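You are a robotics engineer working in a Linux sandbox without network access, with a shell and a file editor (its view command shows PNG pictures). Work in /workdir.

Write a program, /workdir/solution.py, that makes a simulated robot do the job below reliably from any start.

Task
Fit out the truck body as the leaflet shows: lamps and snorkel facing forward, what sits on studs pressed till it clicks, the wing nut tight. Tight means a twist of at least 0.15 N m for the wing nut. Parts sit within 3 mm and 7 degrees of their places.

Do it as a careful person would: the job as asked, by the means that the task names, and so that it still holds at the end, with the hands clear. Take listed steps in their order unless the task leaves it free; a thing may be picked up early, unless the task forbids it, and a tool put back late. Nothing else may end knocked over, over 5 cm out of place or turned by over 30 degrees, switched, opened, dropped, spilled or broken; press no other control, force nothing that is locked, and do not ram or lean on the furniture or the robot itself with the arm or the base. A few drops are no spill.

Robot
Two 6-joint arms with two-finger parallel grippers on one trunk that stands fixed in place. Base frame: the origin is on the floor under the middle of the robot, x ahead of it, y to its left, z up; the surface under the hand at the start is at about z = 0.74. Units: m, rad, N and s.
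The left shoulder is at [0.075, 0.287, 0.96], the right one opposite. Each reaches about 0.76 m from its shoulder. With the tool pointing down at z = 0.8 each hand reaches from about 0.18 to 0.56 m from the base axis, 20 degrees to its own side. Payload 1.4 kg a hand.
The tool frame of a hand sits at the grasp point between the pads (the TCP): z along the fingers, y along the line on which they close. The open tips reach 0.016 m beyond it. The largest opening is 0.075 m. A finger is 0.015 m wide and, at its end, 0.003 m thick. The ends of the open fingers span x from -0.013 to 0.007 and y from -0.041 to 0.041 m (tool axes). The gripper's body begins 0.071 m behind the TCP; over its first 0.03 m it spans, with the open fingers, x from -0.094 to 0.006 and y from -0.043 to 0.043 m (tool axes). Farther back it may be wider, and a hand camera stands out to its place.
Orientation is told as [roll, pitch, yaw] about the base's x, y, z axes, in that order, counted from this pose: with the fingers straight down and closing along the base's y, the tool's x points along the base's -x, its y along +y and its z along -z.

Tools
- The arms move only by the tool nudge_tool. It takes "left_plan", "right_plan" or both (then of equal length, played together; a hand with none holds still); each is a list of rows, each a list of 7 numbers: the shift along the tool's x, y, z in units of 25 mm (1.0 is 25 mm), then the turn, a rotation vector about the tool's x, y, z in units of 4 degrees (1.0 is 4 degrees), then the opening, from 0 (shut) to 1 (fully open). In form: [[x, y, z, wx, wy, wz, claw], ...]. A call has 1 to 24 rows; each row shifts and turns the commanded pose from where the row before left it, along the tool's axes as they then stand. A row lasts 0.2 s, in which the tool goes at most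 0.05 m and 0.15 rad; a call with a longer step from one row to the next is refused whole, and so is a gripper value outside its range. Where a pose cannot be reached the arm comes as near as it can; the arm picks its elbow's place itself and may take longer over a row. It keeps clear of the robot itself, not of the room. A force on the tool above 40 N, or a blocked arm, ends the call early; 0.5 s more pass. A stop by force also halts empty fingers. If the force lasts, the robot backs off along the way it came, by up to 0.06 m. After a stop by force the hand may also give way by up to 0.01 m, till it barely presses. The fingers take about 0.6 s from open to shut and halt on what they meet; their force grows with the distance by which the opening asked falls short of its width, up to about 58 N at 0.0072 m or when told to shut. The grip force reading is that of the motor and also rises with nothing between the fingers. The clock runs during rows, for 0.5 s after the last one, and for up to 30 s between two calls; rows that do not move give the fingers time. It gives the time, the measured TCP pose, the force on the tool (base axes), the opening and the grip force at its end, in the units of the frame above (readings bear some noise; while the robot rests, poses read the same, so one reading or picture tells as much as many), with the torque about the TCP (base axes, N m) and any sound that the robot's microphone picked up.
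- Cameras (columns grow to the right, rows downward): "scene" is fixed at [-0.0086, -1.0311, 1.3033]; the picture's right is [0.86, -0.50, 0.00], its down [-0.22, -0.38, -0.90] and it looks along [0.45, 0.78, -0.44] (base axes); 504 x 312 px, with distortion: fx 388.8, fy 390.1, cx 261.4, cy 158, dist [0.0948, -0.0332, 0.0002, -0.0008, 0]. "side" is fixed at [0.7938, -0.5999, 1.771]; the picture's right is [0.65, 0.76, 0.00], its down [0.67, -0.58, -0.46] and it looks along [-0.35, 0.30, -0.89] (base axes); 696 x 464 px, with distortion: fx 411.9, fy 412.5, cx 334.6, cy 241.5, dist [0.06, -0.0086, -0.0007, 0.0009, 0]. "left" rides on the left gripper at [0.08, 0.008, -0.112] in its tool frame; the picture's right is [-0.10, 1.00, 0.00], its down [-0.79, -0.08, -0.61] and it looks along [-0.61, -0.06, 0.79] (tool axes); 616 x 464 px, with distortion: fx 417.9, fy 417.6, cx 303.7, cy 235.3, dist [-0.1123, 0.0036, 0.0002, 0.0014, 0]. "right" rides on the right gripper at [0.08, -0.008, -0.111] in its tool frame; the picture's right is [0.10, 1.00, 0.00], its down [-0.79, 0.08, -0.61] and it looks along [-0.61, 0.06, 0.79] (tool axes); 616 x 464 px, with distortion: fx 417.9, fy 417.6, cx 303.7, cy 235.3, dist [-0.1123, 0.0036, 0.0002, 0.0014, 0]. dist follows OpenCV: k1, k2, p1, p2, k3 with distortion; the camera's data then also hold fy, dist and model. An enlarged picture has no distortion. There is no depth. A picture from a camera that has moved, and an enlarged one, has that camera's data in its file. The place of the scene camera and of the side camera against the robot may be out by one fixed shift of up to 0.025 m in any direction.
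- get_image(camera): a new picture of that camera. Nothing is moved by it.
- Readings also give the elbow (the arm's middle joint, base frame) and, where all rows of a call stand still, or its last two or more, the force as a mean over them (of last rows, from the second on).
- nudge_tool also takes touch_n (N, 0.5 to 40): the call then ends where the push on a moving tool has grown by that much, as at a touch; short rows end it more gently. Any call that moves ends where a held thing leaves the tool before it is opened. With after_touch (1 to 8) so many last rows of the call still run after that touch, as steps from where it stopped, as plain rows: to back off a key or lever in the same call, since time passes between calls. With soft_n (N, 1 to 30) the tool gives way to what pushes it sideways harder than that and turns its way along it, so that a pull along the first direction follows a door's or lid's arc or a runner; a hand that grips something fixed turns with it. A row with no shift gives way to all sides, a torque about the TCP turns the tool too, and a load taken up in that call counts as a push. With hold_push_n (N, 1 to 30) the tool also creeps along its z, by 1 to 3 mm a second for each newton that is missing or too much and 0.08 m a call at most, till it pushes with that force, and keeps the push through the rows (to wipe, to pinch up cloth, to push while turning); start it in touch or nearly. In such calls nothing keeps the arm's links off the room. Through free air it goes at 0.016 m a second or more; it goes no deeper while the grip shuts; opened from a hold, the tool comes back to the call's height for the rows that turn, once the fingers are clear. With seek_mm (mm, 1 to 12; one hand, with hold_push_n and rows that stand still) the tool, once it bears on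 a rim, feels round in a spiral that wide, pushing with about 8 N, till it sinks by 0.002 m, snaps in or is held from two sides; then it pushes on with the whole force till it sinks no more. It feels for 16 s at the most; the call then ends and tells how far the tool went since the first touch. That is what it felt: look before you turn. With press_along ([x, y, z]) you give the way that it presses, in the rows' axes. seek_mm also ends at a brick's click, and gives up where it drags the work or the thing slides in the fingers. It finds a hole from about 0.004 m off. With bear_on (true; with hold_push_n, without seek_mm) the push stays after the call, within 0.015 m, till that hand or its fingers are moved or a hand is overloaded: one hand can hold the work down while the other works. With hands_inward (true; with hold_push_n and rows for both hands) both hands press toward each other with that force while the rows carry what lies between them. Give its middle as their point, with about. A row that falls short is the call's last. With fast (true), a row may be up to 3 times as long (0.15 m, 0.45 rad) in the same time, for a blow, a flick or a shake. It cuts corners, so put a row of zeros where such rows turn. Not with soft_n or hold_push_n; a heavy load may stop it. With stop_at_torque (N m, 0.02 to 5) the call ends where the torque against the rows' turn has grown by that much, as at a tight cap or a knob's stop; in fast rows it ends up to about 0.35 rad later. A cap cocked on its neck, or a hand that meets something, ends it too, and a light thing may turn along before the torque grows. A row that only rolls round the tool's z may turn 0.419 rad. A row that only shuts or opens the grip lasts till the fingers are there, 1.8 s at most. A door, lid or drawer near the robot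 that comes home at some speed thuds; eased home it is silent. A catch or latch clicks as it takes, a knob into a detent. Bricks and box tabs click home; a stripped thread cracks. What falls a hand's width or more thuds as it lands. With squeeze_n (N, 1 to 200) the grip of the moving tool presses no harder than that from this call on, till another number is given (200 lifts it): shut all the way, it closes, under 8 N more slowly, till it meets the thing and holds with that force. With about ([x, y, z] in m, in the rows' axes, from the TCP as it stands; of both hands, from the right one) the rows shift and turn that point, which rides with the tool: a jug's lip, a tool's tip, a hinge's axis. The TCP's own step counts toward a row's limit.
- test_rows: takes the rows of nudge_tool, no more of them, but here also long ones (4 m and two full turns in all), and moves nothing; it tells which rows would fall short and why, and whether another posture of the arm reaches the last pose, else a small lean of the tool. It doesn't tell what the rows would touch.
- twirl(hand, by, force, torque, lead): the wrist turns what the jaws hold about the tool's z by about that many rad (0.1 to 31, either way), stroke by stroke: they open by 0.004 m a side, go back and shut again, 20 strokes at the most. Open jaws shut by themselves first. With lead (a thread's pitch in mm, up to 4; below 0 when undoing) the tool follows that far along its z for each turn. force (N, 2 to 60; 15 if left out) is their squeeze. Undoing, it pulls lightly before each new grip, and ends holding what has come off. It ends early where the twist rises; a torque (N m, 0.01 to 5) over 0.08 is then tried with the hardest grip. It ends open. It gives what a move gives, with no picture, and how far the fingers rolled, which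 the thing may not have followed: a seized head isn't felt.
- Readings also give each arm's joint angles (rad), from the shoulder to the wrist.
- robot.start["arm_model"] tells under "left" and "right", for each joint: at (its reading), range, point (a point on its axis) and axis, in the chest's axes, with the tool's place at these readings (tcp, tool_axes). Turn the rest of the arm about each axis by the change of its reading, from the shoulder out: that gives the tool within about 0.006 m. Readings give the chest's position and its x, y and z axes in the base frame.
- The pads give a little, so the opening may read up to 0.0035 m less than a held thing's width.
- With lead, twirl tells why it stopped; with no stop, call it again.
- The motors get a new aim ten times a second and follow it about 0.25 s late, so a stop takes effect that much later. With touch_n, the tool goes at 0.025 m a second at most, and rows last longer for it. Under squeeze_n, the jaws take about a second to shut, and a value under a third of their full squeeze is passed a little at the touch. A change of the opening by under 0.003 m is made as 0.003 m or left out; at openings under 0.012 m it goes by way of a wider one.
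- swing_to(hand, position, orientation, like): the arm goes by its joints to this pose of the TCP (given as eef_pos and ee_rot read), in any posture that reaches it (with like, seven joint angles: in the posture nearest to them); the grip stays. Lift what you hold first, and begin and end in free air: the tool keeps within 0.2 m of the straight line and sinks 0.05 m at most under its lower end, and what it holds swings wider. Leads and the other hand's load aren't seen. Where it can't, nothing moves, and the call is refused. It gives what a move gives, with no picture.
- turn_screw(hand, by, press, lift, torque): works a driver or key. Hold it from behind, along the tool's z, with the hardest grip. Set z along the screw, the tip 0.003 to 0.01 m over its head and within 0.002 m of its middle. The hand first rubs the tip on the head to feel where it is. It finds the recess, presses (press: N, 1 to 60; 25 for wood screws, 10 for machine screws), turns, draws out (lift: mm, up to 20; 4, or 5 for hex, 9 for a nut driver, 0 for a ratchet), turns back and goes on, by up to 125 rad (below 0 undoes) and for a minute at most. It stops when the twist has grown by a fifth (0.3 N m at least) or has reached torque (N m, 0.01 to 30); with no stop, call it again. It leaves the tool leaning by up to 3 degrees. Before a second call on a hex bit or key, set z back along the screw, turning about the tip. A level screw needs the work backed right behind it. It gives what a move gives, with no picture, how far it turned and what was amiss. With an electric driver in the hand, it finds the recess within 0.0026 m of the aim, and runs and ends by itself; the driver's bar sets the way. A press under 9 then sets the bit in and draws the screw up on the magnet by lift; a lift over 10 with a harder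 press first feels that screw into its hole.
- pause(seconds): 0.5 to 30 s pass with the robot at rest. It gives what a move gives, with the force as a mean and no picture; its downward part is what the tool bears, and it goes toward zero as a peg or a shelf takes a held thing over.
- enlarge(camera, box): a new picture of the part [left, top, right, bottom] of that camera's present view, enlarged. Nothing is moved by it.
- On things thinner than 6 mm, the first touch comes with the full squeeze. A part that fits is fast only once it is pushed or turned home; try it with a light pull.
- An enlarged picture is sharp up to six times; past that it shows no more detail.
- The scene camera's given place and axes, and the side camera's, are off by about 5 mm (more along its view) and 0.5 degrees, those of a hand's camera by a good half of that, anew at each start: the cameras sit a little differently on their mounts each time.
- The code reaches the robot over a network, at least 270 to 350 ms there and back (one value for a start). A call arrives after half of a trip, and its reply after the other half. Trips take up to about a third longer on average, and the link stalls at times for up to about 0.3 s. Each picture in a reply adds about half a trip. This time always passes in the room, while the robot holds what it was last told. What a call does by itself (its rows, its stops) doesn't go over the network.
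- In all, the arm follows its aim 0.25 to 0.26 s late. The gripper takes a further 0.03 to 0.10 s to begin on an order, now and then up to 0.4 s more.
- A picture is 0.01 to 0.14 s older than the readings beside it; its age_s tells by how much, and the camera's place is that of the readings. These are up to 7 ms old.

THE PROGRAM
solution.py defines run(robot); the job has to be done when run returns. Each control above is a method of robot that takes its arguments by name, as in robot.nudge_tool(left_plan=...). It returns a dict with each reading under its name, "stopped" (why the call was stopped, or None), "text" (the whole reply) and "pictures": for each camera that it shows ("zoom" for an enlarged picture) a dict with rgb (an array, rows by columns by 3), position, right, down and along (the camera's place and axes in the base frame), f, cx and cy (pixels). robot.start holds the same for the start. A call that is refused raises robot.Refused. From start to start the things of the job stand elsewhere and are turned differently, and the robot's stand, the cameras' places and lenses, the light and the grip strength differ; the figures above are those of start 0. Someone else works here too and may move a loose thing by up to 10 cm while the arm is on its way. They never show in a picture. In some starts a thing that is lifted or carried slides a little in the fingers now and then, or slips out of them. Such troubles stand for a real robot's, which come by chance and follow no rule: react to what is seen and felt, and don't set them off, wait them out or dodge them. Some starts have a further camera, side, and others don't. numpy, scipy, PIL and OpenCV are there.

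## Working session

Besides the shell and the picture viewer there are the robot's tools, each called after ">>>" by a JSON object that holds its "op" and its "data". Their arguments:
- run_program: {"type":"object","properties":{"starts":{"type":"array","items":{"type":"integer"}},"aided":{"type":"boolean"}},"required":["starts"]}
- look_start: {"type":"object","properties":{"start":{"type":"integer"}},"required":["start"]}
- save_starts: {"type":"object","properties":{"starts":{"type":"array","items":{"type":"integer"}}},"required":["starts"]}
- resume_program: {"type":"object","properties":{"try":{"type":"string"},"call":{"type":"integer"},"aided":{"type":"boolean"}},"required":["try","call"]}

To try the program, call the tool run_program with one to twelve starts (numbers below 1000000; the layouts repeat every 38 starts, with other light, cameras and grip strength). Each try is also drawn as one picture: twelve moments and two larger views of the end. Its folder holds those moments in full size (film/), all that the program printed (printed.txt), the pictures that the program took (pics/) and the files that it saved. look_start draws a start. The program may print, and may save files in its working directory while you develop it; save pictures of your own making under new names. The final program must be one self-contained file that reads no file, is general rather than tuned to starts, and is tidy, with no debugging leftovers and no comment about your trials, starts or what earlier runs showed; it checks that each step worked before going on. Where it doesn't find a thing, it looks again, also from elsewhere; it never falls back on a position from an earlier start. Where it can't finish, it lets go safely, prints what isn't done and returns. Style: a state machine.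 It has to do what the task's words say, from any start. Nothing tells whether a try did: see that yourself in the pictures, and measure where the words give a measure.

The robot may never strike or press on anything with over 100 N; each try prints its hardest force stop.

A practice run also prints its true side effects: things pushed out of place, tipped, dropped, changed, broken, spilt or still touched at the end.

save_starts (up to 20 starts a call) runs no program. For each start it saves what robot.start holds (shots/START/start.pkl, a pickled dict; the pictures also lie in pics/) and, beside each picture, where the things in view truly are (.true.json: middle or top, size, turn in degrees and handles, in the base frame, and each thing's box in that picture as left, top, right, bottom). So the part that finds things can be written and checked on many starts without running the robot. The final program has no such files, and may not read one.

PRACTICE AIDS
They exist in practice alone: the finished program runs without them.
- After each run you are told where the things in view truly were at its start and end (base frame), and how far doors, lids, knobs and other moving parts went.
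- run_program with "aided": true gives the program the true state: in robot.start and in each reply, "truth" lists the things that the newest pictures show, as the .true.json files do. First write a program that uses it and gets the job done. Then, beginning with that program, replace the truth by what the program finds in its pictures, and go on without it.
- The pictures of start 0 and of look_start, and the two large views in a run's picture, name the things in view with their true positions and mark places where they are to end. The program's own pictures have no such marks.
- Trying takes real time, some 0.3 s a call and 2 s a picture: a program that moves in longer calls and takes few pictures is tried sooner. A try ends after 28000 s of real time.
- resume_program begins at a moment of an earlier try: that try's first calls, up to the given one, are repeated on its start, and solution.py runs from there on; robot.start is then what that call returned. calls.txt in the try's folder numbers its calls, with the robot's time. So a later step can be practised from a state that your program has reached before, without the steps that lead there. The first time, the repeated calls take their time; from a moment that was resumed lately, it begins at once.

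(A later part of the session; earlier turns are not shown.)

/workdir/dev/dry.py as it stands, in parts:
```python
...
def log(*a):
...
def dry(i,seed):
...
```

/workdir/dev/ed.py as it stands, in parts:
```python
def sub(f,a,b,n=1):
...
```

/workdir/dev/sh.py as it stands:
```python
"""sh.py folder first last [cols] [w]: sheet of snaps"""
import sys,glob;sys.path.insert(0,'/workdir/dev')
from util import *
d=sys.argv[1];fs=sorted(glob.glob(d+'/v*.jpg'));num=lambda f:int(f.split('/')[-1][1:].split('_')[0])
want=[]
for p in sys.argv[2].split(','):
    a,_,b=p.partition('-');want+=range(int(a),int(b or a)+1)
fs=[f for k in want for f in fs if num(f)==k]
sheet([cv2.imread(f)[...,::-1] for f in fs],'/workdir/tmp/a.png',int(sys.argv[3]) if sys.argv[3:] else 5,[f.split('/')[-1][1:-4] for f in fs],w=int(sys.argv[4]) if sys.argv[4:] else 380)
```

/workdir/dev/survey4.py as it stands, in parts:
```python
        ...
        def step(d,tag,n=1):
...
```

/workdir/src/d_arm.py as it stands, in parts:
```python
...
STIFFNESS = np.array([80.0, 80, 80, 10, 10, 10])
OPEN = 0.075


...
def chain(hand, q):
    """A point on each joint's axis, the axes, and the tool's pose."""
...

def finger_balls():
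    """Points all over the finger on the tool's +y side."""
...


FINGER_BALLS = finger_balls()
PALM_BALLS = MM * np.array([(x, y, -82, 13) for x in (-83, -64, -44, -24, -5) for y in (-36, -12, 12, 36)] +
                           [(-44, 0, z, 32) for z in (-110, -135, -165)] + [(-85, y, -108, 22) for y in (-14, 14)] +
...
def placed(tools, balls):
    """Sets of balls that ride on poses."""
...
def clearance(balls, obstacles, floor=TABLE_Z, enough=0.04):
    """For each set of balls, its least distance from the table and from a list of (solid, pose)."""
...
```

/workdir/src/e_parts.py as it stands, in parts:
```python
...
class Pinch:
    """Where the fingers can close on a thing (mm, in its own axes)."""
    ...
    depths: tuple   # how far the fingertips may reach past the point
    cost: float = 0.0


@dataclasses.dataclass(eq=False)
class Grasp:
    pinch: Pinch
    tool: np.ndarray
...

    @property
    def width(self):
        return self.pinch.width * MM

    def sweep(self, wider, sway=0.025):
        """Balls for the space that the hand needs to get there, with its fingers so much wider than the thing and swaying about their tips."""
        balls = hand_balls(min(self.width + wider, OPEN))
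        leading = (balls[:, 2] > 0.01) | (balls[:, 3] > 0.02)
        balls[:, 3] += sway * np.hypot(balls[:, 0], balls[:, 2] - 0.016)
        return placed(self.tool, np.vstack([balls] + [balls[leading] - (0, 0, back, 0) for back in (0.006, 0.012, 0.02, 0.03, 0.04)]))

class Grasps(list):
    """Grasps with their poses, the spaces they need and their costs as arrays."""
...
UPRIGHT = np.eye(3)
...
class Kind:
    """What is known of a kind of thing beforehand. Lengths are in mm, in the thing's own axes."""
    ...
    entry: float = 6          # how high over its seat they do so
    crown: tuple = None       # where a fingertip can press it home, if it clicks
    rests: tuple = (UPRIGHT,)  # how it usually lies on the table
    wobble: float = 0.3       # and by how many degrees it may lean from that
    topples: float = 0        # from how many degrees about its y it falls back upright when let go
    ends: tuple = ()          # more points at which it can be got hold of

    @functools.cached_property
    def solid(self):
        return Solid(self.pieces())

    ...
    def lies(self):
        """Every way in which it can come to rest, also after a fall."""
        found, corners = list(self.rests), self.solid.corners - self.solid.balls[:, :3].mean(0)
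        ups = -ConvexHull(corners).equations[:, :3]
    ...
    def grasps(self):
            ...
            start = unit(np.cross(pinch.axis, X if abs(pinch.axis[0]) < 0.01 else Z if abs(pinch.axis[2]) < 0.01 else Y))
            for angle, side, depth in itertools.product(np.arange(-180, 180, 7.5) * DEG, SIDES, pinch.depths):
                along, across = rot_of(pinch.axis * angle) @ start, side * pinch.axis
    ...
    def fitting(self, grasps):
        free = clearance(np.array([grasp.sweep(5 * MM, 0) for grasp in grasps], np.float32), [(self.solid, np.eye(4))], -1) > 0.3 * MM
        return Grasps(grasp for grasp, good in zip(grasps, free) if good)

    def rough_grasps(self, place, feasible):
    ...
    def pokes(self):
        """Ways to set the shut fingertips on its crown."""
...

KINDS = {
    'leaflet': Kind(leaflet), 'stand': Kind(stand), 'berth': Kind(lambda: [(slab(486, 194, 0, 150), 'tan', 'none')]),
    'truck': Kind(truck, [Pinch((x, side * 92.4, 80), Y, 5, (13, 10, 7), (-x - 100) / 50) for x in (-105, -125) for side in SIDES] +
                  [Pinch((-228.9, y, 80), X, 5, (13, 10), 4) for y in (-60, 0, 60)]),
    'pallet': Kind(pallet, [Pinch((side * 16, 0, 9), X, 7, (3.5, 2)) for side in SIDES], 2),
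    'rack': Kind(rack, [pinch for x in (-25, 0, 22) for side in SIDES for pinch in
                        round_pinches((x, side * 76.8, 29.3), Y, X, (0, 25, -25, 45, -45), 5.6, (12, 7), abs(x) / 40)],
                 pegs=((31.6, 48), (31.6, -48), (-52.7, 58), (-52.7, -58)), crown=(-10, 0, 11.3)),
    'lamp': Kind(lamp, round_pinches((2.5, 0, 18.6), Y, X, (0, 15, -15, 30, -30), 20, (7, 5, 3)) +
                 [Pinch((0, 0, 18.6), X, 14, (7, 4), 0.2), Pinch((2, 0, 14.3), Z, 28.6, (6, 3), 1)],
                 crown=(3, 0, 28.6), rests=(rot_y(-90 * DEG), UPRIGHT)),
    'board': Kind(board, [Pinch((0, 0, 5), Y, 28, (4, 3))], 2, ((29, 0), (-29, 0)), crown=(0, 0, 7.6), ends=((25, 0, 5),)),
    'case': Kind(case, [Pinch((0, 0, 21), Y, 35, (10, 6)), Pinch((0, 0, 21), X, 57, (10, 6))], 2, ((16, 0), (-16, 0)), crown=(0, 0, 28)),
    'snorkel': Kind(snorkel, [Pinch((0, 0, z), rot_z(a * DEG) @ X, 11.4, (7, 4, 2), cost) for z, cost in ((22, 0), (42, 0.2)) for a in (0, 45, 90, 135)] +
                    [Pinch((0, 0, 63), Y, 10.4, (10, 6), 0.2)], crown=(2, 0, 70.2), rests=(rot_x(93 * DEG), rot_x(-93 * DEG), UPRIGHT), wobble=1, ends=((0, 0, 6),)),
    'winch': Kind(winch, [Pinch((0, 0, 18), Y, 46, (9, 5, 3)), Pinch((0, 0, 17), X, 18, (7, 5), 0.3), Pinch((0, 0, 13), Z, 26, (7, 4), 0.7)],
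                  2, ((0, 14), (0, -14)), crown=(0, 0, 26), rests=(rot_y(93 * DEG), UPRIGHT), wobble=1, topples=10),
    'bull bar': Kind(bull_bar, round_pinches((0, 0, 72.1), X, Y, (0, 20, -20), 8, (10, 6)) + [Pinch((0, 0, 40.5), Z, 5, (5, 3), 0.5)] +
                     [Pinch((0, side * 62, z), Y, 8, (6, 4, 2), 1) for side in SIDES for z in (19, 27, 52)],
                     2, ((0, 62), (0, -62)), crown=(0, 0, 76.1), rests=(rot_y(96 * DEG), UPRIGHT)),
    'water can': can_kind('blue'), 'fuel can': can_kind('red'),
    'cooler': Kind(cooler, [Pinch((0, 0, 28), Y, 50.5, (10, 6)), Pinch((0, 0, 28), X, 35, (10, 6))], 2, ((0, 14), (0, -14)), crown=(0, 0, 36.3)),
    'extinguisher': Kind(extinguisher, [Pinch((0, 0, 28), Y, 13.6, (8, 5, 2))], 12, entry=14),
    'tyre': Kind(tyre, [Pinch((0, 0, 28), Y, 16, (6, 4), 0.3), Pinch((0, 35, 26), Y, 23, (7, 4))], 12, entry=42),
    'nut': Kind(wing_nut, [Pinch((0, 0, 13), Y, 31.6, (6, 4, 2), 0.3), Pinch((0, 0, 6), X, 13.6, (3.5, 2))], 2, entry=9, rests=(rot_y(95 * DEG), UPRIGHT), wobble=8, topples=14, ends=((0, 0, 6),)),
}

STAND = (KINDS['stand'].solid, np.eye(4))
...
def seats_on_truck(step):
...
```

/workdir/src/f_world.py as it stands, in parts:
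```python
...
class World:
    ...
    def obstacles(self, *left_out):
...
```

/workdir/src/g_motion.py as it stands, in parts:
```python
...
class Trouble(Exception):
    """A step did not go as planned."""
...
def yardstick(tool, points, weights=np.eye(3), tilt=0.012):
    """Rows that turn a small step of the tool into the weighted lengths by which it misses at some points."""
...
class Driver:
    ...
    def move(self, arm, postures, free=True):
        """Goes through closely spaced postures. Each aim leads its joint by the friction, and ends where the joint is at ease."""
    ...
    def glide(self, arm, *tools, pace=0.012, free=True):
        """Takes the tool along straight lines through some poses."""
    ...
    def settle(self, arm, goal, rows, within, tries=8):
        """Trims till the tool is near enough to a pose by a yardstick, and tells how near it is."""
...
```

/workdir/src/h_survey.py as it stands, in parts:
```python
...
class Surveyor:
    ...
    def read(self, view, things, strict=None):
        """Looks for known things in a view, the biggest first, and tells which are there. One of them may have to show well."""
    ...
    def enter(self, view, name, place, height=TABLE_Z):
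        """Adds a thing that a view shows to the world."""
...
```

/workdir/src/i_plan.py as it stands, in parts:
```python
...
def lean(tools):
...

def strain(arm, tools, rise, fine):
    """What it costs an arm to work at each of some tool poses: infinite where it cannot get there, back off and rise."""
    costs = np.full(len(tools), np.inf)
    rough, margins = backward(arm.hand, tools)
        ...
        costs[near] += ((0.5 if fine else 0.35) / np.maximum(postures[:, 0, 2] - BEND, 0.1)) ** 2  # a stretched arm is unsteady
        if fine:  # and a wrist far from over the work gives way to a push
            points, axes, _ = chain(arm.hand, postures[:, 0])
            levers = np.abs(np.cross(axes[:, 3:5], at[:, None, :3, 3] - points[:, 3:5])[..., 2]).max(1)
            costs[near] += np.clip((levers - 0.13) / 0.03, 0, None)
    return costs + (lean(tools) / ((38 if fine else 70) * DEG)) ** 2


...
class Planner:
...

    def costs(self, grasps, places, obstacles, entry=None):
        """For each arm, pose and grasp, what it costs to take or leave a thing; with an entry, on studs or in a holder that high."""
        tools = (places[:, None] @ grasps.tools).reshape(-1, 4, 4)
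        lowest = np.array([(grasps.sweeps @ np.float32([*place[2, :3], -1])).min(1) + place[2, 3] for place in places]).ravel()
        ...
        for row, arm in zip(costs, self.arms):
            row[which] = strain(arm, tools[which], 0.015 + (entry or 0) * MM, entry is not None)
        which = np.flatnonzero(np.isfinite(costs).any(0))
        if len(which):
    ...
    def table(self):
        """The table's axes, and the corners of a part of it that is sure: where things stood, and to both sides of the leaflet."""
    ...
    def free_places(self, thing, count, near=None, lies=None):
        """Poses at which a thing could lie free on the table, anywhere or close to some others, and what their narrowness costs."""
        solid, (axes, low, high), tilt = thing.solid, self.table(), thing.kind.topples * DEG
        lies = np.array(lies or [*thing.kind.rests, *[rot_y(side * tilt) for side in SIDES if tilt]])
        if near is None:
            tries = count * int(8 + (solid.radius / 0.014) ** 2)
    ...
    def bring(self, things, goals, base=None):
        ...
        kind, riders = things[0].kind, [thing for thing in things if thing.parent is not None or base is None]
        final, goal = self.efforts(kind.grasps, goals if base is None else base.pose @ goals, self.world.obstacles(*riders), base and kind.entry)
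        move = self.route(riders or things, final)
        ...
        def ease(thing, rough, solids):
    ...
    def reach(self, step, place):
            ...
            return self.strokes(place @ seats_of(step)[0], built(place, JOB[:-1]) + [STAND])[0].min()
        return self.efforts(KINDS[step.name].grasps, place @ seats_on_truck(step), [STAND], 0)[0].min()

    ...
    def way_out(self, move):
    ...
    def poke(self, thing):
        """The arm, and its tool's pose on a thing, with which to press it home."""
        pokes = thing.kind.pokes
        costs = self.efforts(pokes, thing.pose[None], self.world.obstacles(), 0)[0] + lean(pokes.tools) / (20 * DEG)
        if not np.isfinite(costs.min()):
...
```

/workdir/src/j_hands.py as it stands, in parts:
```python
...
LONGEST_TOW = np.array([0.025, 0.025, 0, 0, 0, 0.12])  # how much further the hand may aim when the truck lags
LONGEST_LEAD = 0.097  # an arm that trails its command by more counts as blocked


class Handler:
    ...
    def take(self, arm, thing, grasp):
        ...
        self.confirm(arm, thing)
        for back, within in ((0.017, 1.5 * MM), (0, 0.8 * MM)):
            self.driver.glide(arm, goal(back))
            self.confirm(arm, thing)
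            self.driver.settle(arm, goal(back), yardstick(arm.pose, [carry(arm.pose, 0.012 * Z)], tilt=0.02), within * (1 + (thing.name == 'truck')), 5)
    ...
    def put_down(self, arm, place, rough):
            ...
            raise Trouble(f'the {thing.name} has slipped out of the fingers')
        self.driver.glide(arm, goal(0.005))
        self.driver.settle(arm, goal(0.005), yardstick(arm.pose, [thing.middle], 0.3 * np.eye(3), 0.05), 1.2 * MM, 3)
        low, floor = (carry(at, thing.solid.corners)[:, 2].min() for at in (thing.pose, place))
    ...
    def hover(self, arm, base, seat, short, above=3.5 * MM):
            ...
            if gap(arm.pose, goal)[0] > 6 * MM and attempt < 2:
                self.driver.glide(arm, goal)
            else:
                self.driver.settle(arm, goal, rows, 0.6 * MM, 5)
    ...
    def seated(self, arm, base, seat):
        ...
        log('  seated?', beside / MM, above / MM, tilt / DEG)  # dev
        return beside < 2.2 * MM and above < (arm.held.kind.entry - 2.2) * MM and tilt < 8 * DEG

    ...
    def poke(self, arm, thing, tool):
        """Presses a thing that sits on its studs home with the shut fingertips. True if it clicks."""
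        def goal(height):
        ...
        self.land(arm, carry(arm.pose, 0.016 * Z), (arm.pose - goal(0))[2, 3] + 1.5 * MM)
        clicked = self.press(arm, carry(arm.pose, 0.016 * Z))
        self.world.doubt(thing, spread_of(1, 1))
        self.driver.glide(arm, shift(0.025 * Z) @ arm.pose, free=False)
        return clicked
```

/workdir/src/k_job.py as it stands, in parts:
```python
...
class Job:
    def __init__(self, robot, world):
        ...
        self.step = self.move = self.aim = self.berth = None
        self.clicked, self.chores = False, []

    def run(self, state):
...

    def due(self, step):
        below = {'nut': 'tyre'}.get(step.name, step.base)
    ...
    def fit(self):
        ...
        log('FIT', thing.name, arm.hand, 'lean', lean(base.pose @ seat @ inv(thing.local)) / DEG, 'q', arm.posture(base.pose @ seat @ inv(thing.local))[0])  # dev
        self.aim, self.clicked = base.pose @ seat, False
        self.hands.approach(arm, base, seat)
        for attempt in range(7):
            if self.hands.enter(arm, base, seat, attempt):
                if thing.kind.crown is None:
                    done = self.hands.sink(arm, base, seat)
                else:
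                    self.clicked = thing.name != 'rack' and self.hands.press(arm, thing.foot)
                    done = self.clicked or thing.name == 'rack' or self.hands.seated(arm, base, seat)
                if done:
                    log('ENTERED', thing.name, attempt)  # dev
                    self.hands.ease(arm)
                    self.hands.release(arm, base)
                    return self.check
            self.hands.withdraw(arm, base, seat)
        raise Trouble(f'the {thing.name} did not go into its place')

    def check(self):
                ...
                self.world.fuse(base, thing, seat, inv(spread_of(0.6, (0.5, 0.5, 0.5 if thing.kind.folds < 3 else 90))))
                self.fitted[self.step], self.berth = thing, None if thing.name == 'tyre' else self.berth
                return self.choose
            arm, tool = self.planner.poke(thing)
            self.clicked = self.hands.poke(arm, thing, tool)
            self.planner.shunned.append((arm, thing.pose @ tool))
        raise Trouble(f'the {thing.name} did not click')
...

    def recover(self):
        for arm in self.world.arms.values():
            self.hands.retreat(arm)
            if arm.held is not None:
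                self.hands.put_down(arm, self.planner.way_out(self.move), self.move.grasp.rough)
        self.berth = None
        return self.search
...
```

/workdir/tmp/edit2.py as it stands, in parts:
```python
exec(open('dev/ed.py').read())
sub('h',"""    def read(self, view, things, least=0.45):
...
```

```bash
cd /workdir && cp -r src tmp/src_0800 && cat > tmp/p1.py <<'E'
exec(open('dev/ed.py').read())
import re
d=open('src/d_arm.py').read()
a=d.index('def finger_balls():'); b=d.index('PALM_BALLS = ')
d=d[:a]+'''def finger_rib(z):
    """How far back the finger on the tool's +y side reaches at a height, and how thick it is in front and there (mm)."""
    return [np.interp(z, (-60, 16), ends) for ends in ((-94, -6.2), (26, 2.9), (18, 2.4))]


def finger_balls():
    """Points on its edges and its outer face."""
    points = []
    for z in (16, 12, 8, 3, -2, -8, -15, -23, -31, -40, -50, -60, -74):
        back, thick, thin = finger_rib(z)
        points += [(5.8, 0, z, 0), (back, 0, z, 0), *np.linspace((5.8, thick, z, 0), (back, thin, z, 0), 2 + int((5.8 - back) / 19))]
    return MM * np.array(points)


FINGER_BALLS = finger_balls()
FINGER_FACE = MM * np.array([(x, 0, z, 0) for z in range(15, -61, -3) for x in np.arange(7, finger_rib(z)[0] - 3, -3)])
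'''+d[b:]
open('src/d_arm.py','w').write(d)
sub('e','''        return Grasps(grasp for grasp, good in zip(grasps, free) if good)
''','''        grasps = [grasp for grasp, good in zip(grasps, free) if good]
        faces = np.array([[grasp.tool @ shift(side * Y * (grasp.width / 2 + MM)) for side in SIDES] for grasp in grasps]).reshape(-1, 2, 4, 4)
        free = clearance(placed(faces, FINGER_FACE), [(self.solid, np.eye(4))], -1, MM).min(1) > 0.2 * MM
        return Grasps(grasp for grasp, good in zip(grasps, free) if good)
''')
sub('e','''    crown: tuple = None       # where a fingertip can press it home, if it clicks
''','''    crown: tuple = None       # where a fingertip can press it home, if it clicks
    click: float = 23         # and how many newtons that takes
''')
sub('e','''    topples: float = 0        # from how many degrees about its y it falls back upright when let go
''','''    topples: float = 0        # from how many degrees about its y it falls back upright when let go
    rolls: tuple = ()         # how it lies once it has rolled, if it does not stay on its side
''')
sub('e','''        found, corners = list(self.rests), ''','''        found, corners = [*self.rests, *self.rolls], ''')
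sub('e','''    @functools.cached_property
    def grasps(self):
''','''    @property
    def leavings(self):
        """The ways in which it may be put down."""
        tilts = [rot_y(share * self.topples * DEG) for share in (-1, -0.5, 0.5, 1) if self.topples]
        return [rest for rest in self.rests if rest is UPRIGHT or not self.rolls] + tilts

    @functools.cached_property
    def grasps(self):
''')
sub('e',"crown=(3, 0, 28.6), rests=","crown=(3, 0, 28.6), click=16, rests=")
sub('e',"wobble=1, topples=10),","wobble=1, topples=18),")
sub('e',"""    'nut': Kind(wing_nut, [Pinch((0, 0, 13), Y, 31.6, (6, 4, 2), 0.3), Pinch((0, 0, 6), X, 13.6, (3.5, 2))], 2, entry=9, rests=(rot_y(95 * DEG), UPRIGHT), wobble=8, topples=14, ends=((0, 0, 6),)),
""","""    'nut': Kind(wing_nut, [Pinch((0, 0, 13), Y, 31.6, (6, 4, 3), 0.3), Pinch((0, 0, 6), X, 13.6, (3.5, 2))] +
                [Pinch(rot_z(side * ROLL) @ (5, 0, 13), rot_z(side * ROLL) @ Y, 31, (1, 0, -1), 1) for side in SIDES],
                2, entry=9, rests=(rot_y(90 * DEG), UPRIGHT), wobble=5, topples=26, rolls=[rot_y(90 * DEG) @ rot_z(side * ROLL) for side in SIDES], ends=((0, 0, 6),)),
""")
sub('e',"KINDS = {\n","ROLL = 18 * DEG  # by which the nut rolls till a wing touches the table\nKINDS = {\n")
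sub('i','''        solid, (axes, low, high), tilt = thing.solid, self.table(), thing.kind.topples * DEG
        lies = np.array(lies or [*thing.kind.rests, *[rot_y(side * tilt) for side in SIDES if tilt]])
''','''        solid, (axes, low, high), lies = thing.solid, self.table(), np.array(lies or thing.kind.leavings)
''')
E
python tmp/p1.py; cat dev/ed.py; cat dev/dry.py
```

```text
def sub(f,a,b,n=1):
    import glob
    f=glob.glob('/workdir/src/'+f+'*')[0] if len(f)==1 else f
    s=open(f).read(); assert s.count(a)>=1,(f,a); open(f,'w').write(s.replace(a,b) if n==0 else s.replace(a,b,n))
exec(open('/workdir/dev/lib.py').read())
import os;os.chdir('/workdir/tmp');LOG['file']=open('/dev/null','w');LOG['cases']=False
LAY=pickle.load(open('/workdir/L.pkl','rb'))
START=pickle.load(open('/workdir/shots/0/start.pkl','rb'))
def layout(i,seed=None):
    W=World(START)
    for n,p in LAY[i]: Thing(W,n,p,spread_of(1,1))
    if seed is not None:
        rng=np.random.default_rng(seed*100+i)
        for a in W.arms.values(): a.errors[:-6]=(rng.normal(size=len(a.DOUBTS))*a.DOUBTS)[:-6]
    return W


# ---- a dry run: the real job with ideal motion and no pictures
EV=[]
def keep(job,tag=''): 
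    if LOG['t']>9000: raise SystemExit
    job.last=freeze(job) if globals().get('FREEZE') else None
def truly(t): return ''
def _move(self,arm,postures,free=True):
    P=np.array(postures);W=self.world;job=self.job
    if len(P):
        if slack(P).min()<-0.035: log('LIMIT',arm.hand,slack(P).min());EV.append('limit')
        P=P.clip(LOWEST,HIGHEST)
        balls=self.bulk(arm);n=len(hand_balls(0))
        obs=[t for t in W.things if not t.rides_on(arm)]
        for t in obs:
            own=job.move is not None and t is job.move.thing and arm.opening==0
            c=clearance(placed(arm.tool(P),balls[:n]),[(t.solid,t.pose)],0).min() if not own else 1
            c2=clearance(placed(arm.tool(P),balls[n:]),[(t.solid,t.pose)],0).min() if len(balls)>n and not getattr(self,'seating',0) else 1
            if c<-0.0008 or c2<-0.0025: log('HIT',arm.hand,t.name,c/MM,c2/MM);EV.append('hit:'+t.name)
        if shyness(forward(arm.hand,P)).min()<-0.004: log('SHY',shyness(forward(arm.hand,P)).min()/MM);EV.append('shy')
        if self.elbow_room(arm,P,balls).min()<-0.01: log('ARMS',self.elbow_room(arm,P,balls).min()/MM);EV.append('arms')
        arm.q=arm.aim=P[-1];arm.read=forward(arm.hand,arm.q);LOG['t']+=.2*len(P)+1.5
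Driver.move=_move
Driver.anchor=lambda self,arm:None
def _play(self,arm,aims,**o): return True
Driver.play=_play
def _grip(self,arm,opening):
    arm.opening=min(opening,OPEN);arm.width=arm.opening if opening>0 else 0 if getattr(self,'poking',0) else self.job.move.grasp.width;LOG['t']+=1.5
Driver.grip=_grip
def jump(driver,arm,tool):
    q,m=arm.posture(tool);driver.move(arm,[q])
def _settle(self,arm,goal,rows,within,tries=8): jump(self,arm,goal);LOG['t']+=4
Driver.settle=_settle
def _look(self,camera,things,*a): LOG['t']+=1;return {t:True for t in things}
Surveyor.look=_look
Surveyor.survey=lambda self:None
Surveyor.search=lambda self:None
World.fuse=lambda *a,**k:None
def _land(self,arm,point,drop,force=0): jump(self.driver,arm,shift(-drop*Z)@arm.pose)
Handler.land=_land
def _enter(self,arm,base,seat,attempt):
    self.hover(arm,base,seat,0);self.driver.seating=1;jump(self.driver,arm,base.pose@seat@inv(arm.held.local));self.driver.seating=0;return True
Handler.enter=_enter
Handler.press=lambda self,arm,point:True
def _poke(self,arm,thing,tool):
    self.driver.poking=1;self.driver.grip(arm,0);self.driver.poking=0
    self.go(arm,*[shift(h*Z)@thing.pose@tool for h in (.03,.02)]);self.driver.glide(arm,thing.pose@tool);self.driver.glide(arm,shift(.025*Z)@arm.pose,free=False);return True
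Handler.poke=_poke
def _tow(self,arm,truck,goal):
    hold=inv(truck.pose)@arm.pose
    for p in slide(truck.pose,goal,.015):
        truck.local=p;jump(self.driver,arm,p@hold)
        for t in self.world.things:
            if t.parent is None and t is not truck and clearance(placed(t.pose,t.solid.balls),[(truck.solid,p)],0)<0: EV.append('bulldoze:'+t.name)
    EV.append('tow');self.back_off(arm)
Handler.tow=_tow
def _screw(self):
    m=self.move;self.hands.approach(m.arm,m.base,m.place);_enter(self.hands,m.arm,m.base,m.place,0);EV.append(f'stroke{m.stroke/DEG:.0f}/{lean(m.arm.pose)/DEG:.0f}');self.hands.release(m.arm,m.base);self.fitted[self.step]=m.thing;return self.choose
Job.screw=_screw
_log=log
def log(*a):
    if a[0] in('TROUBLE',): EV.append(f'[{a[1]}: {a[2]}]')
    if a[0]=='PUT': EV.append('put:'+a[1])
    if a[0]=='PLAN' and len(a)>5: LOG['worst']=max(LOG.get('worst',(0,'')),(round(min(a[5]-a[7],99),1),a[1]))
    if a[0]=='BERTH' and norm(a[1]-a[2])>0: EV.append(f'{a[1]}->{a[2]}')
    if a[0]=='PLAN rescue': EV.append('rescue:'+a[1])
    _log(*a)
_route=Driver.route
def route2(self,arm,goal,margin=.022):
    r=_route(self,arm,goal,margin)
    if margin<.02 and r is not None: EV.append(f'lax{margin*1000:.0f}')
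    if r is None and margin<.006:
        LOG['nr']=LOG.get('nr',0)+1
        open(f'/workdir/tmp/nr_{LOG["id"]}_{LOG["nr"]}.z','wb').write(freeze((self.world,arm.hand,goal)))
    return r
Driver.route=route2
def dry(i,seed):
    LOG['id']=f'{i}_{seed}';LOG['nr']=0
    EV.clear();LOG['t']=0;LOG['worst']=(0,'');LOG['file']=open(f'/workdir/tmp/dry{i}_{seed}.txt','w',buffering=1);t0=time.time()
    job=Job(types.SimpleNamespace(start={}),layout(i,seed));job.driver.job=job;job.driver.reply={'left_finger_force':0,'right_finger_force':0}
    try:
        with contextlib.redirect_stdout(None): job.run(job.survey)
    except SystemExit: pass
    ev=[f'{k}{"*"+str(n) if n>1 else ""}' for k,n in collections.Counter(e for e in EV if not e.startswith('put:')).items()]
    print(i,'OK ' if len(job.fitted)==17 and not sum(job.failures.values()) else 'BAD',len(job.fitted),f'{time.time()-t0:.0f}s t{LOG["t"]:.0f} puts',sum(e.startswith('put:') for e in EV),'P'*('put:pallet' in EV),LOG['worst'][1],LOG['worst'][0],' '.join(ev),flush=True)
    return job
if __name__=='__main__':
    for a in sys.argv[2:]:
        for i in range(int(a.split('-')[0]),int(a.split('-')[-1])+1): dry(i,int(sys.argv[1]))
```

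```bash
cd /workdir && cat > tmp/p2.py <<'E'
exec(open('dev/ed.py').read())
sub('e','''    cost: float = 0.0


@dataclasses.dataclass(eq=False)
class Grasp:''','''    cost: float = 0.0
    arc: float = 180  # by how many degrees the hand may be turned about the axis


@dataclasses.dataclass(eq=False)
class Grasp:''')
sub('e',"np.arange(-180, 180, 7.5) * DEG","np.arange(-pinch.arc, pinch.arc, 7.5) * DEG")
sub('e',"31, (1, 0, -1), 1) for","31, (1, 0, -1), 1, 45) for")
sub('i','''def strain(arm, tools, rise, fine):
    """What it costs an arm to work at each of some tool poses: infinite where it cannot get there, back off and rise."""
''','''def strain(arm, tools, rise, fine, force):
    """What it costs an arm to work at each of some tool poses: infinite where it cannot get there, back off and rise."""
''')
sub('i','''        if fine:  # and a wrist far from over the work gives way to a push
            points, axes, _ = chain(arm.hand, postures[:, 0])
            levers = np.abs(np.cross(axes[:, 3:5], at[:, None, :3, 3] - points[:, 3:5])[..., 2]).max(1)
            costs[near] += np.clip((levers - 0.13) / 0.03, 0, None)
''','''        if fine:  # and a wrist far from over the work gives way to a push
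            points, axes, _ = chain(arm.hand, postures[:, 0])
            ways = np.cross(axes, at[:, None, :3, 3] - points)
            strongest = LONGEST_LEAD / norm((ways * ways[..., 2:] / STIFFNESS[:, None]).sum(1), axis=1)
            costs[near] += np.clip((np.abs(ways[:, 3:5, 2]).max(1) - 0.13) / 0.04, 0, None) + np.clip((force - strongest) / 4, 0, 2.5)
''')
sub('i','''    def costs(self, grasps, places, obstacles, entry=None):
        """For each arm, pose and grasp, what it costs to take or leave a thing; with an entry, on studs or in a holder that high."""
''','''    def costs(self, grasps, places, obstacles, entry=None, force=0):
        """For each arm, pose and grasp, what it costs to take or leave a thing; with an entry, on studs that high, pushing with a force."""
''')
sub('i',"entry is not None)\n","entry is not None, force)\n")
sub('i',"self.world.obstacles(*riders), base and kind.entry)","self.world.obstacles(*riders), base and kind.entry, kind.push)")
sub('i',"place @ seats_on_truck(step), [STAND], 0)[0].min()","place @ seats_on_truck(step), [STAND], 0, KINDS[step.name].push)[0].min()")
sub('i',"self.world.obstacles(), 0)[0] + lean(pokes.tools) / (20 * DEG)","self.world.obstacles(), 0, thing.kind.push + 4)[0] + lean(pokes.tools) / (25 * DEG)")
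sub('e','''    crown: tuple = None       # where a fingertip can press it home, if it clicks
    click: float = 23         # and how many newtons that takes
''','''    crown: tuple = None       # where a fingertip can press it home, if it clicks
    push: float = 0           # and how many newtons the hand that holds it should manage
''')
sub('e',"click=16, ","push=17, ")
for c in ('crown=(0, 0, 7.6)','crown=(0, 0, 28)','crown=(2, 0, 70.2)','crown=(0, 0, 26)','crown=(0, 0, 76.1)','crown=(0, 0, 36.3)','crown=(-10, 0, 11.3)'):
    sub('e',c,c+', push=24')
sub('e',"# and how many newtons the hand that holds it should manage","# and with how many newtons")
sub('j','LONGEST_LEAD = 0.097  # an arm that trails its command by more counts as blocked\n','')
sub('d','OPEN = 0.075\n','LONGEST_LEAD = 0.097  # an arm that trails its command by more counts as blocked\nOPEN = 0.075\n')
sub('j','''        for back, within in ((0.017, 1.5 * MM), (0, 0.8 * MM)):
            self.driver.glide(arm, goal(back))
''','''        for back, within, pace in ((0.017, 1.5 * MM, 0.008), (0, 0.8 * MM, 0.005)):
            self.driver.glide(arm, goal(back), pace=pace)
''')
sub('j',"return beside < 2.2 * MM and above","return beside < 4 * MM and above")
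sub('j','''        self.driver.glide(arm, goal(0.005))
        self.driver.settle(arm, goal(0.005), yardstick(arm.pose, [thing.middle]''','''        self.driver.glide(arm, goal(0.005), pace=0.007)
        self.driver.settle(arm, goal(0.005), yardstick(arm.pose, [thing.middle]''')
sub('j','''                self.driver.glide(arm, goal)
''','''                self.driver.glide(arm, goal, pace=0.007)
''')
sub('j','''        self.driver.glide(arm, goal(0.005))
        self.sees(arm, thing, (1, 2))''','''        self.driver.glide(arm, goal(0.005), pace=0.006)
        self.sees(arm, thing, (1, 2))''')
# clicks are counted from the moment at which a part is first set on its base
sub('k','''        self.clicked, self.chores = False, []
''','''        self.heard, self.chores = np.inf, []  # the clicks that there had been when the present part came to its base
''')
sub('k','''    def due(self, step):''','''    @property
    def clicked(self):
        return self.driver.clicks > self.heard

    def due(self, step):''')
sub('k','''        self.aim, self.clicked = base.pose @ seat, False
        self.hands.approach(arm, base, seat)
        for attempt in range(7):
            if self.hands.enter(arm, base, seat, attempt):
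                if thing.kind.crown is None:
                    done = self.hands.sink(arm, base, seat)
                else:
                    self.clicked = thing.name != 'rack' and self.hands.press(arm, thing.foot)
                    done = self.clicked or thing.name == 'rack' or self.hands.seated(arm, base, seat)
                if done:
                    log('ENTERED', thing.name, attempt)  # dev
                    self.hands.ease(arm)
                    self.hands.release(arm, base)
                    return self.check
            self.hands.withdraw(arm, base, seat)
        raise Trouble(f'the {thing.name} did not go into its place')
''','''        self.aim = base.pose @ seat
        self.hands.approach(arm, base, seat)
        self.heard = self.driver.clicks
        for attempt in range(7):
            done = self.hands.enter(arm, base, seat, attempt)
            if done and thing.kind.crown is None:
                done = self.hands.sink(arm, base, seat)
            elif done and thing.name != 'rack' and not self.clicked:
                done = self.hands.press(arm, thing.foot) or self.hands.seated(arm, base, seat)
            if done or self.clicked:
                log('ENTERED', thing.name, attempt)  # dev
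                return self.leave
            self.hands.withdraw(arm, base, seat)
        raise Trouble(f'the {thing.name} did not go into its place')

    def leave(self):
        if self.move.arm.held is not None:
            self.hands.ease(self.move.arm)
            self.hands.release(self.move.arm, self.move.base)
        return self.check
''')
sub('k','''                self.fitted[self.step], self.berth = thing, None if thing.name == 'tyre' else self.berth
''','''                self.fitted[self.step], self.heard, self.berth = thing, np.inf, None if thing.name == 'tyre' else self.berth
''')
sub('k','''            self.clicked = self.hands.poke(arm, thing, tool)
''','''            self.hands.poke(arm, thing, tool)
''')
sub('k','''    def recover(self):
        for arm in self.world.arms.values():
''','''    def recover(self):
        if self.clicked:
            return self.leave
        self.heard = np.inf
        for arm in self.world.arms.values():
''')
sub('j','''        clicked = self.press(arm, carry(arm.pose, 0.016 * Z))
''','''        self.press(arm, carry(arm.pose, 0.016 * Z))
''')
sub('j','''        self.driver.glide(arm, shift(0.025 * Z) @ arm.pose, free=False)
        return clicked
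''','''        self.driver.glide(arm, shift(0.025 * Z) @ arm.pose, free=False)
''')
sub('j','with the shut fingertips. True if it clicks.','with the shut fingertips.')
sub('dev/dry.py','Handler.press=lambda self,arm,point:True','def _press(self,arm,point): self.driver.clicks+=1;return True\nHandler.press=_press')
sub('dev/dry.py','free=False);return True\nHandler.poke','free=False);self.driver.clicks+=1\nHandler.poke')
E
python tmp/p2.py; cat dev/lib.py; export OMP_NUM_THREADS=1; cat > tmp/q2.py <<'E'
exec(open('/workdir/dev/lib.py').read())
print(len(FINGER_BALLS),len(FINGER_FACE))
for n,k in KINDS.items():
    if k.pinches:
        t=time.time();k.solid;t1=time.time();g=k.grasps
        print(n,len(g),g.sweeps.shape,f'{t1-t:.1f} {time.time()-t1:.1f}',[sum(x.pinch is p for x in g) for p in k.pinches])
E
python tmp/q2.py
```

```text
import glob,sys,pickle,types,time
sys.path.insert(0,'/workdir/dev')
def source(upto='z'):
    return ''.join(open(f).read() for f in sorted(glob.glob('/workdir/src/*.py')) if f.split('/')[-1][0]<=upto)
for _f in sorted(glob.glob('/workdir/src/*.py')): exec(compile(open(_f).read(),_f,'exec'))
exec(open('/workdir/dev/devlog.py').read())
from util import *
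np.set_printoptions(precision=2,suppress=True,linewidth=200)
def overlay(view,scene,idx=None,s=1,gamma=.7):
    im=(255*(view.rgb.clip(0,255)/255)**gamma).astype(np.uint8)
    if s!=1: im=cv2.resize(im,None,fx=s,fy=s,interpolation=cv2.INTER_CUBIC)
    for k in (range(len(scene)) if idx is None else idx):
        o=Outline(view,scene,k,most=500)
        for u in (o.pixels+.5)*s-.5: im[int(round(u[1])),int(round(u[0]))]=(0,255,0) if k%2==0 else (255,0,255)
    return im
LOG=_LOG
83 539
truck 231 (231, 305, 4) 0.7 0.5 [27, 27, 40, 40, 1, 56, 40]
pallet 56 (56, 305, 4) 0.1 0.1 [28, 28]
rack 1748 (1748, 305, 4) 0.2 1.3 [76, 60, 60, 60, 58, 76, 60, 60, 58, 60, 78, 59, 59, 62, 58, 78, 59, 59, 58, 62, 75, 47, 47, 37, 38, 75, 47, 47, 38, 37]
lamp 1076 (1076, 305, 4) 0.0 0.4 [288, 174, 174, 28, 28, 192, 192]
board 192 (192, 305, 4) 0.0 0.1 [192]
case 199 (199, 305, 4) 0.1 0.1 [7, 192]
snorkel 1010 (1010, 305, 4) 0.0 0.7 [74, 79, 144, 79, 90, 98, 204, 98, 144]
winch 486 (486, 305, 4) 0.0 0.2 [288, 6, 192]
bull bar 550 (550, 305, 4) 0.1 0.7 [116, 64, 64, 116, 36, 56, 3, 36, 56, 3]
water can 576 (576, 305, 4) 0.0 0.2 [192, 192, 192]
fuel can 576 (576, 305, 4) 0.0 0.2 [192, 192, 192]
cooler 384 (384, 305, 4) 0.1 0.1 [192, 192]
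extinguisher 288 (288, 305, 4) 0.0 0.1 [288]
tyre 28 (28, 305, 4) 0.2 0.1 [28, 0]
nut 624 (624, 305, 4) 0.0 0.2 [288, 192, 72, 72]
```

```bash
cd /workdir && cat > tmp/p3.py <<'E'
exec(open('dev/ed.py').read())
sub('e',"Pinch((0, 0, 21), Y, 35, (10, 6))","Pinch((0, 0, 21), Y, 36, (10, 6))")
sub('e',"Pinch((0, 0, 17), X, 18, (7, 5), 0.3)","Pinch((0, 0, 17), X, 19.7, (7, 5), 0.3)")
sub('e',"[Pinch((0, 0, 28), Y, 16, (6, 4), 0.3), Pinch((0, 35, 26), Y, 23, (7, 4))]","[Pinch((0, 0, 28), Y, 16, (6, 4))]")
sub('e',"for z in (19, 27, 52)]","for z in (19, 27, 48)]")
sub('k','''        if self.clicked:
            return self.leave
        self.heard = np.inf
        for arm in self.world.arms.values():
            self.hands.retreat(arm)
            if arm.held is not None:
                self.hands.put_down(arm, self.planner.way_out(self.move), self.move.grasp.rough)
        self.berth = None
''','''        if self.clicked and self.move.arm.held is not None:
            return self.leave
        for arm in self.world.arms.values():
            self.hands.retreat(arm)
            if arm.held is not None:
                self.hands.put_down(arm, self.planner.way_out(self.move), self.move.grasp.rough)
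        if self.clicked:
            return self.check
        self.heard, self.berth = np.inf, None
''')
E
python tmp/p3.py; export OMP_NUM_THREADS=1; python tmp/q2.py | cut -c1-120 | grep -E "case|winch|bull"; python build.py runs/046_start0/j0795_8.z FAILS=3
```

```text
case 384 (384, 305, 4) 0.1 0.2 [192, 192]
winch 540 (540, 305, 4) 0.1 0.3 [288, 60, 192]
bull bar 548 (548, 305, 4) 0.1 0.7 [116, 64, 64, 116, 36, 56, 2, 36, 56, 2]
3029 lines
```

>>> {"op": "resume_program", "data": {"try": "046_start0", "call": 795, "aided": true}}

```text
start 0: the program ran to its end; ended at 1814 s after 70 calls; force stops 1, the hardest at 40 N; side effects: wing nut is still touched; picture: runs/047_start0/film.png
truly, at the start (base frame, m): truck body middle [0.56, -0.126, 0.818], turned -104.0 degrees; fuel can middle [0.44, 0.321, 0.763], turned -100.0 degrees; water can middle [0.27, 0.335, 0.763], turned -54.0 degrees; model extinguisher middle [0.596, 0.177, 0.763], turned -40.0 degrees; spare tyre middle [0.549, 0.311, 0.757], turned -94.0 degrees; roof rack middle [0.612, -0.508, 0.756], turned -59.0 degrees; spot lamp middle [0.303, -0.168, 0.747], turned -122.0 degrees; spot lamp middle [0.371, -0.049, 0.747], turned -43.0 degrees; spot lamp middle [0.251, -0.501, 0.747], turned -157.0 degrees; spot lamp middle [0.362, -0.111, 0.747], turned 95.0 degrees; recovery board middle [0.27, 0.024, 0.756], turned -92.0 degrees; recovery board middle [0.32, 0.022, 0.756], turned -92.0 degrees; cargo case middle [0.304, -0.221, 0.754], turned 5.0 degrees; snorkel middle [0.374, -0.552, 0.748], turned 111.0 degrees; winch middle [0.239, -0.387, 0.751], turned -24.0 degrees; bull bar middle [0.328, -0.382, 0.748], turned -170.0 degrees
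truly, at the end (base frame, m): truck body middle [0.487, 0.076, 0.818], turned -94.0 degrees; fuel can middle [0.451, 0.287, 0.827], turned 86.0 degrees; water can middle [0.449, 0.265, 0.827], turned -94.0 degrees; model extinguisher middle [0.446, 0.236, 0.827], turned -44.0 degrees; spare tyre middle [0.536, 0.23, 0.821], turned -142.0 degrees; roof rack middle [0.612, -0.508, 0.756], turned -59.0 degrees; spot lamp middle [0.303, -0.168, 0.747], turned -122.0 degrees; spot lamp middle [0.332, -0.458, 0.747], turned 35.0 degrees; spot lamp middle [0.251, -0.501, 0.747], turned -157.0 degrees; spot lamp middle [0.267, -0.597, 0.754], turned 59.0 degrees; recovery board middle [0.27, 0.024, 0.756], turned -92.0 degrees; recovery board middle [0.32, 0.022, 0.756], turned -92.0 degrees; cargo case middle [0.304, -0.221, 0.754], turned 5.0 degrees; snorkel middle [0.4, -0.014, 0.864], turned -95.0 degrees; winch middle [0.47, -0.15, 0.79], turned -95.0 degrees; bull bar middle [0.47, -0.15, 0.814], turned -94.0 degrees
t 1812.1 cpu 29 pics 24 fitted 8 failures 0
```

```bash
cd /workdir && ls runs/047_start0 | head -80 && cut -c1-190 runs/047_start0/log.txt | grep -v "see \|grid" | head -90
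```

```text
calls.txt
film
film.png
j0795_8.z
j0825_8.z
j0848_8.z
j0865_8nut.z
log.txt
pics
printed.txt
solution.py
trace.pkl
v001_1678_left.jpg
v001_1678_left.pk
v002_1678_left.jpg
v002_1678_left.pk
v003_1684_left.jpg
v003_1684_left.pk
v004_1689_left.jpg
v004_1689_left.pk
v005_1700_left.jpg
v005_1700_left.pk
v006_1722_left.jpg
v006_1722_left.pk
v007_1722_left.jpg
v007_1722_left.pk
v008_1722_left.jpg
v008_1722_left.pk
v009_1734_left.jpg
v009_1734_left.pk
v010_1742_left.jpg
v010_1742_left.pk
v011_1742_left.jpg
v011_1742_left.pk
v012_1746_left.jpg
v012_1746_left.pk
v013_1749_left.jpg
v013_1749_left.pk
v014_1759_left.jpg
v014_1759_left.pk
v015_1764_left.jpg
v015_1764_left.pk
v016_1764_left.jpg
v016_1764_left.pk
v017_1776_left.jpg
v017_1776_left.pk
v018_1785_left.jpg
v018_1785_left.pk
v019_1785_left.jpg
v019_1785_left.pk
v020_1789_left.jpg
v020_1789_left.pk
v021_1793_left.jpg
v021_1793_left.pk
v022_1797_left.jpg
v022_1797_left.pk
v023_1812_left.jpg
v023_1812_left.pk
v024_1812_left.jpg
v024_1812_left.pk
world.pkl
   0.0 == keep 795 8 
   0.0 BERTH [0.48 0.08] [0.48 0.08] []
   0.0 PLAN nut direct inf best 7.47 further 5.16 take 1.25 final 1.24 211
   0.0 TAKE nut left (0, 0, 13) [0 1 0] lean 29.88 q [-0.06 0.29 2.60 -0.27 1.63 0.07]
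1678.9    -> v001_1678_left.jpg
1678.9    -> v002_1678_left.jpg
1684.0    -> v003_1684_left.jpg
1686.4     trim 8.88 [0 4 9 12 0 -3] [0 -0 10 20 1 -2]
1686.4   settled 1 1.34
1689.0    -> v004_1689_left.jpg
1691.4     trim 5.81 [0 4 5 8 0 10] [0 0 13 15 0 7]
1693.1     trim 4.20 [0 4 -4 -12 0 5] [-0 -0 -11 -2 -1 6]
1694.7     trim 2.00 [0 6 0 0 0 -4] [-1 3 -1 -0 -0 -3]
1696.3     trim 1.38 [0 4 0 0 0 0] [-0 4 0 -0 1 -0]
1696.3   settled 4 0.57
1698.2   shut 30.70 of 31.60 58.50 [-0.36 -0.47 0.33 0.10 0.42 0.35]
1700.4    -> v005_1700_left.jpg
1700.4   in hand [0.22 -0.12 -0.60 0.15 -0.72 -0.25] [0.65 0.29 1.07 1.27 1.19 1.22]
1700.4 PUT nut [0.27 0.29 0.74] lean 34.72
1722.2    -> v006_1722_left.jpg
1722.2    -> v007_1722_left.jpg
1722.2    -> v008_1722_left.jpg
1727.2   settled 0 0.86
1729.6   landed -0.12 [-0.87 1.85 0.29 0.82 0.17 -0.26]
1734.8    -> v009_1734_left.jpg
1734.8 == keep 825 8 
1734.8 PLAN nut direct inf best 3.72 further 3.36 take 0.02 final 1.37 61
1734.8 TAKE nut left (0, 0, 13) [0 1 0] lean 0.42 q [0.12 0.23 2.58 0.33 1.58 -1.45]
1742.5    -> v010_1742_left.jpg
1742.5    -> v011_1742_left.jpg
1746.5    -> v012_1746_left.jpg
1746.5   settled 0 0.59
1749.9    -> v013_1749_left.jpg
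1752.3     trim 1.27 [7 0 0 0 10 28] [3 0 -1 0 10 20]
1753.9     trim 1.28 [5 0 0 5 -1 -13] [7 0 -0 11 -1 -11]
1755.5     trim 1.46 [0 0 0 -5 3 0] [-1 -0 -0 -9 3 1]
1755.5   settled 3 0.89
1757.4   shut 30.70 of 31.60 57.20 [-0.21 -0.81 0.00 -0.07 0.57 0.12]
1759.6    -> v014_1759_left.jpg
1759.6   in hand [-0.41 0.61 0.05 -0.04 -0.07 -0.01] [0.68 0.28 1.00 1.23 1.21 1.24]
1759.6 PUT nut [0.32 0.42 0.74] lean 0.08
1764.7    -> v015_1764_left.jpg
1764.7    -> v016_1764_left.jpg
1769.1   settled 0 0.39
1771.4   landed -0.85 [4.34 -1.37 -0.73 -0.45 -0.93 0.08]
1776.7    -> v017_1776_left.jpg
1776.7 == keep 848 8 
1776.7 PLAN nut direct 1.94 best 1.94 further 0.00 take 0.03 final 1.41 1
1776.7 TAKE nut left (0, 0, 6) [1 0 0] lean 7.43 q [0.35 0.42 2.29 0.38 1.69 1.02]
1785.7    -> v018_1785_left.jpg
1785.7    -> v019_1785_left.jpg
1789.7    -> v020_1789_left.jpg
1789.7   settled 0 0.62
1793.1    -> v021_1793_left.jpg
1793.1   settled 0 0.65
1795.4   shut 12.60 of 13.60 57.40 [0.40 -0.10 -0.44 -0.17 0.00 0.11]
1797.8    -> v022_1797_left.jpg
1797.8   in hand [-0.69 -0.49 -0.02 -0.18 -0.08 0.06] [0.27 0.74 0.84 1.14 1.11 1.06]
1797.8 SCREW left lean 7.71 stroke 180.00
1812.1    -> v023_1812_left.jpg
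1812.1    -> v024_1812_left.jpg
1812.1 == keep 865 8 nut
```

```bash
cd /workdir && rm -f tmp/a.png; python dev/sh.py runs/047_start0 8-9,22,24 2 600
```

```text
(no output)
```

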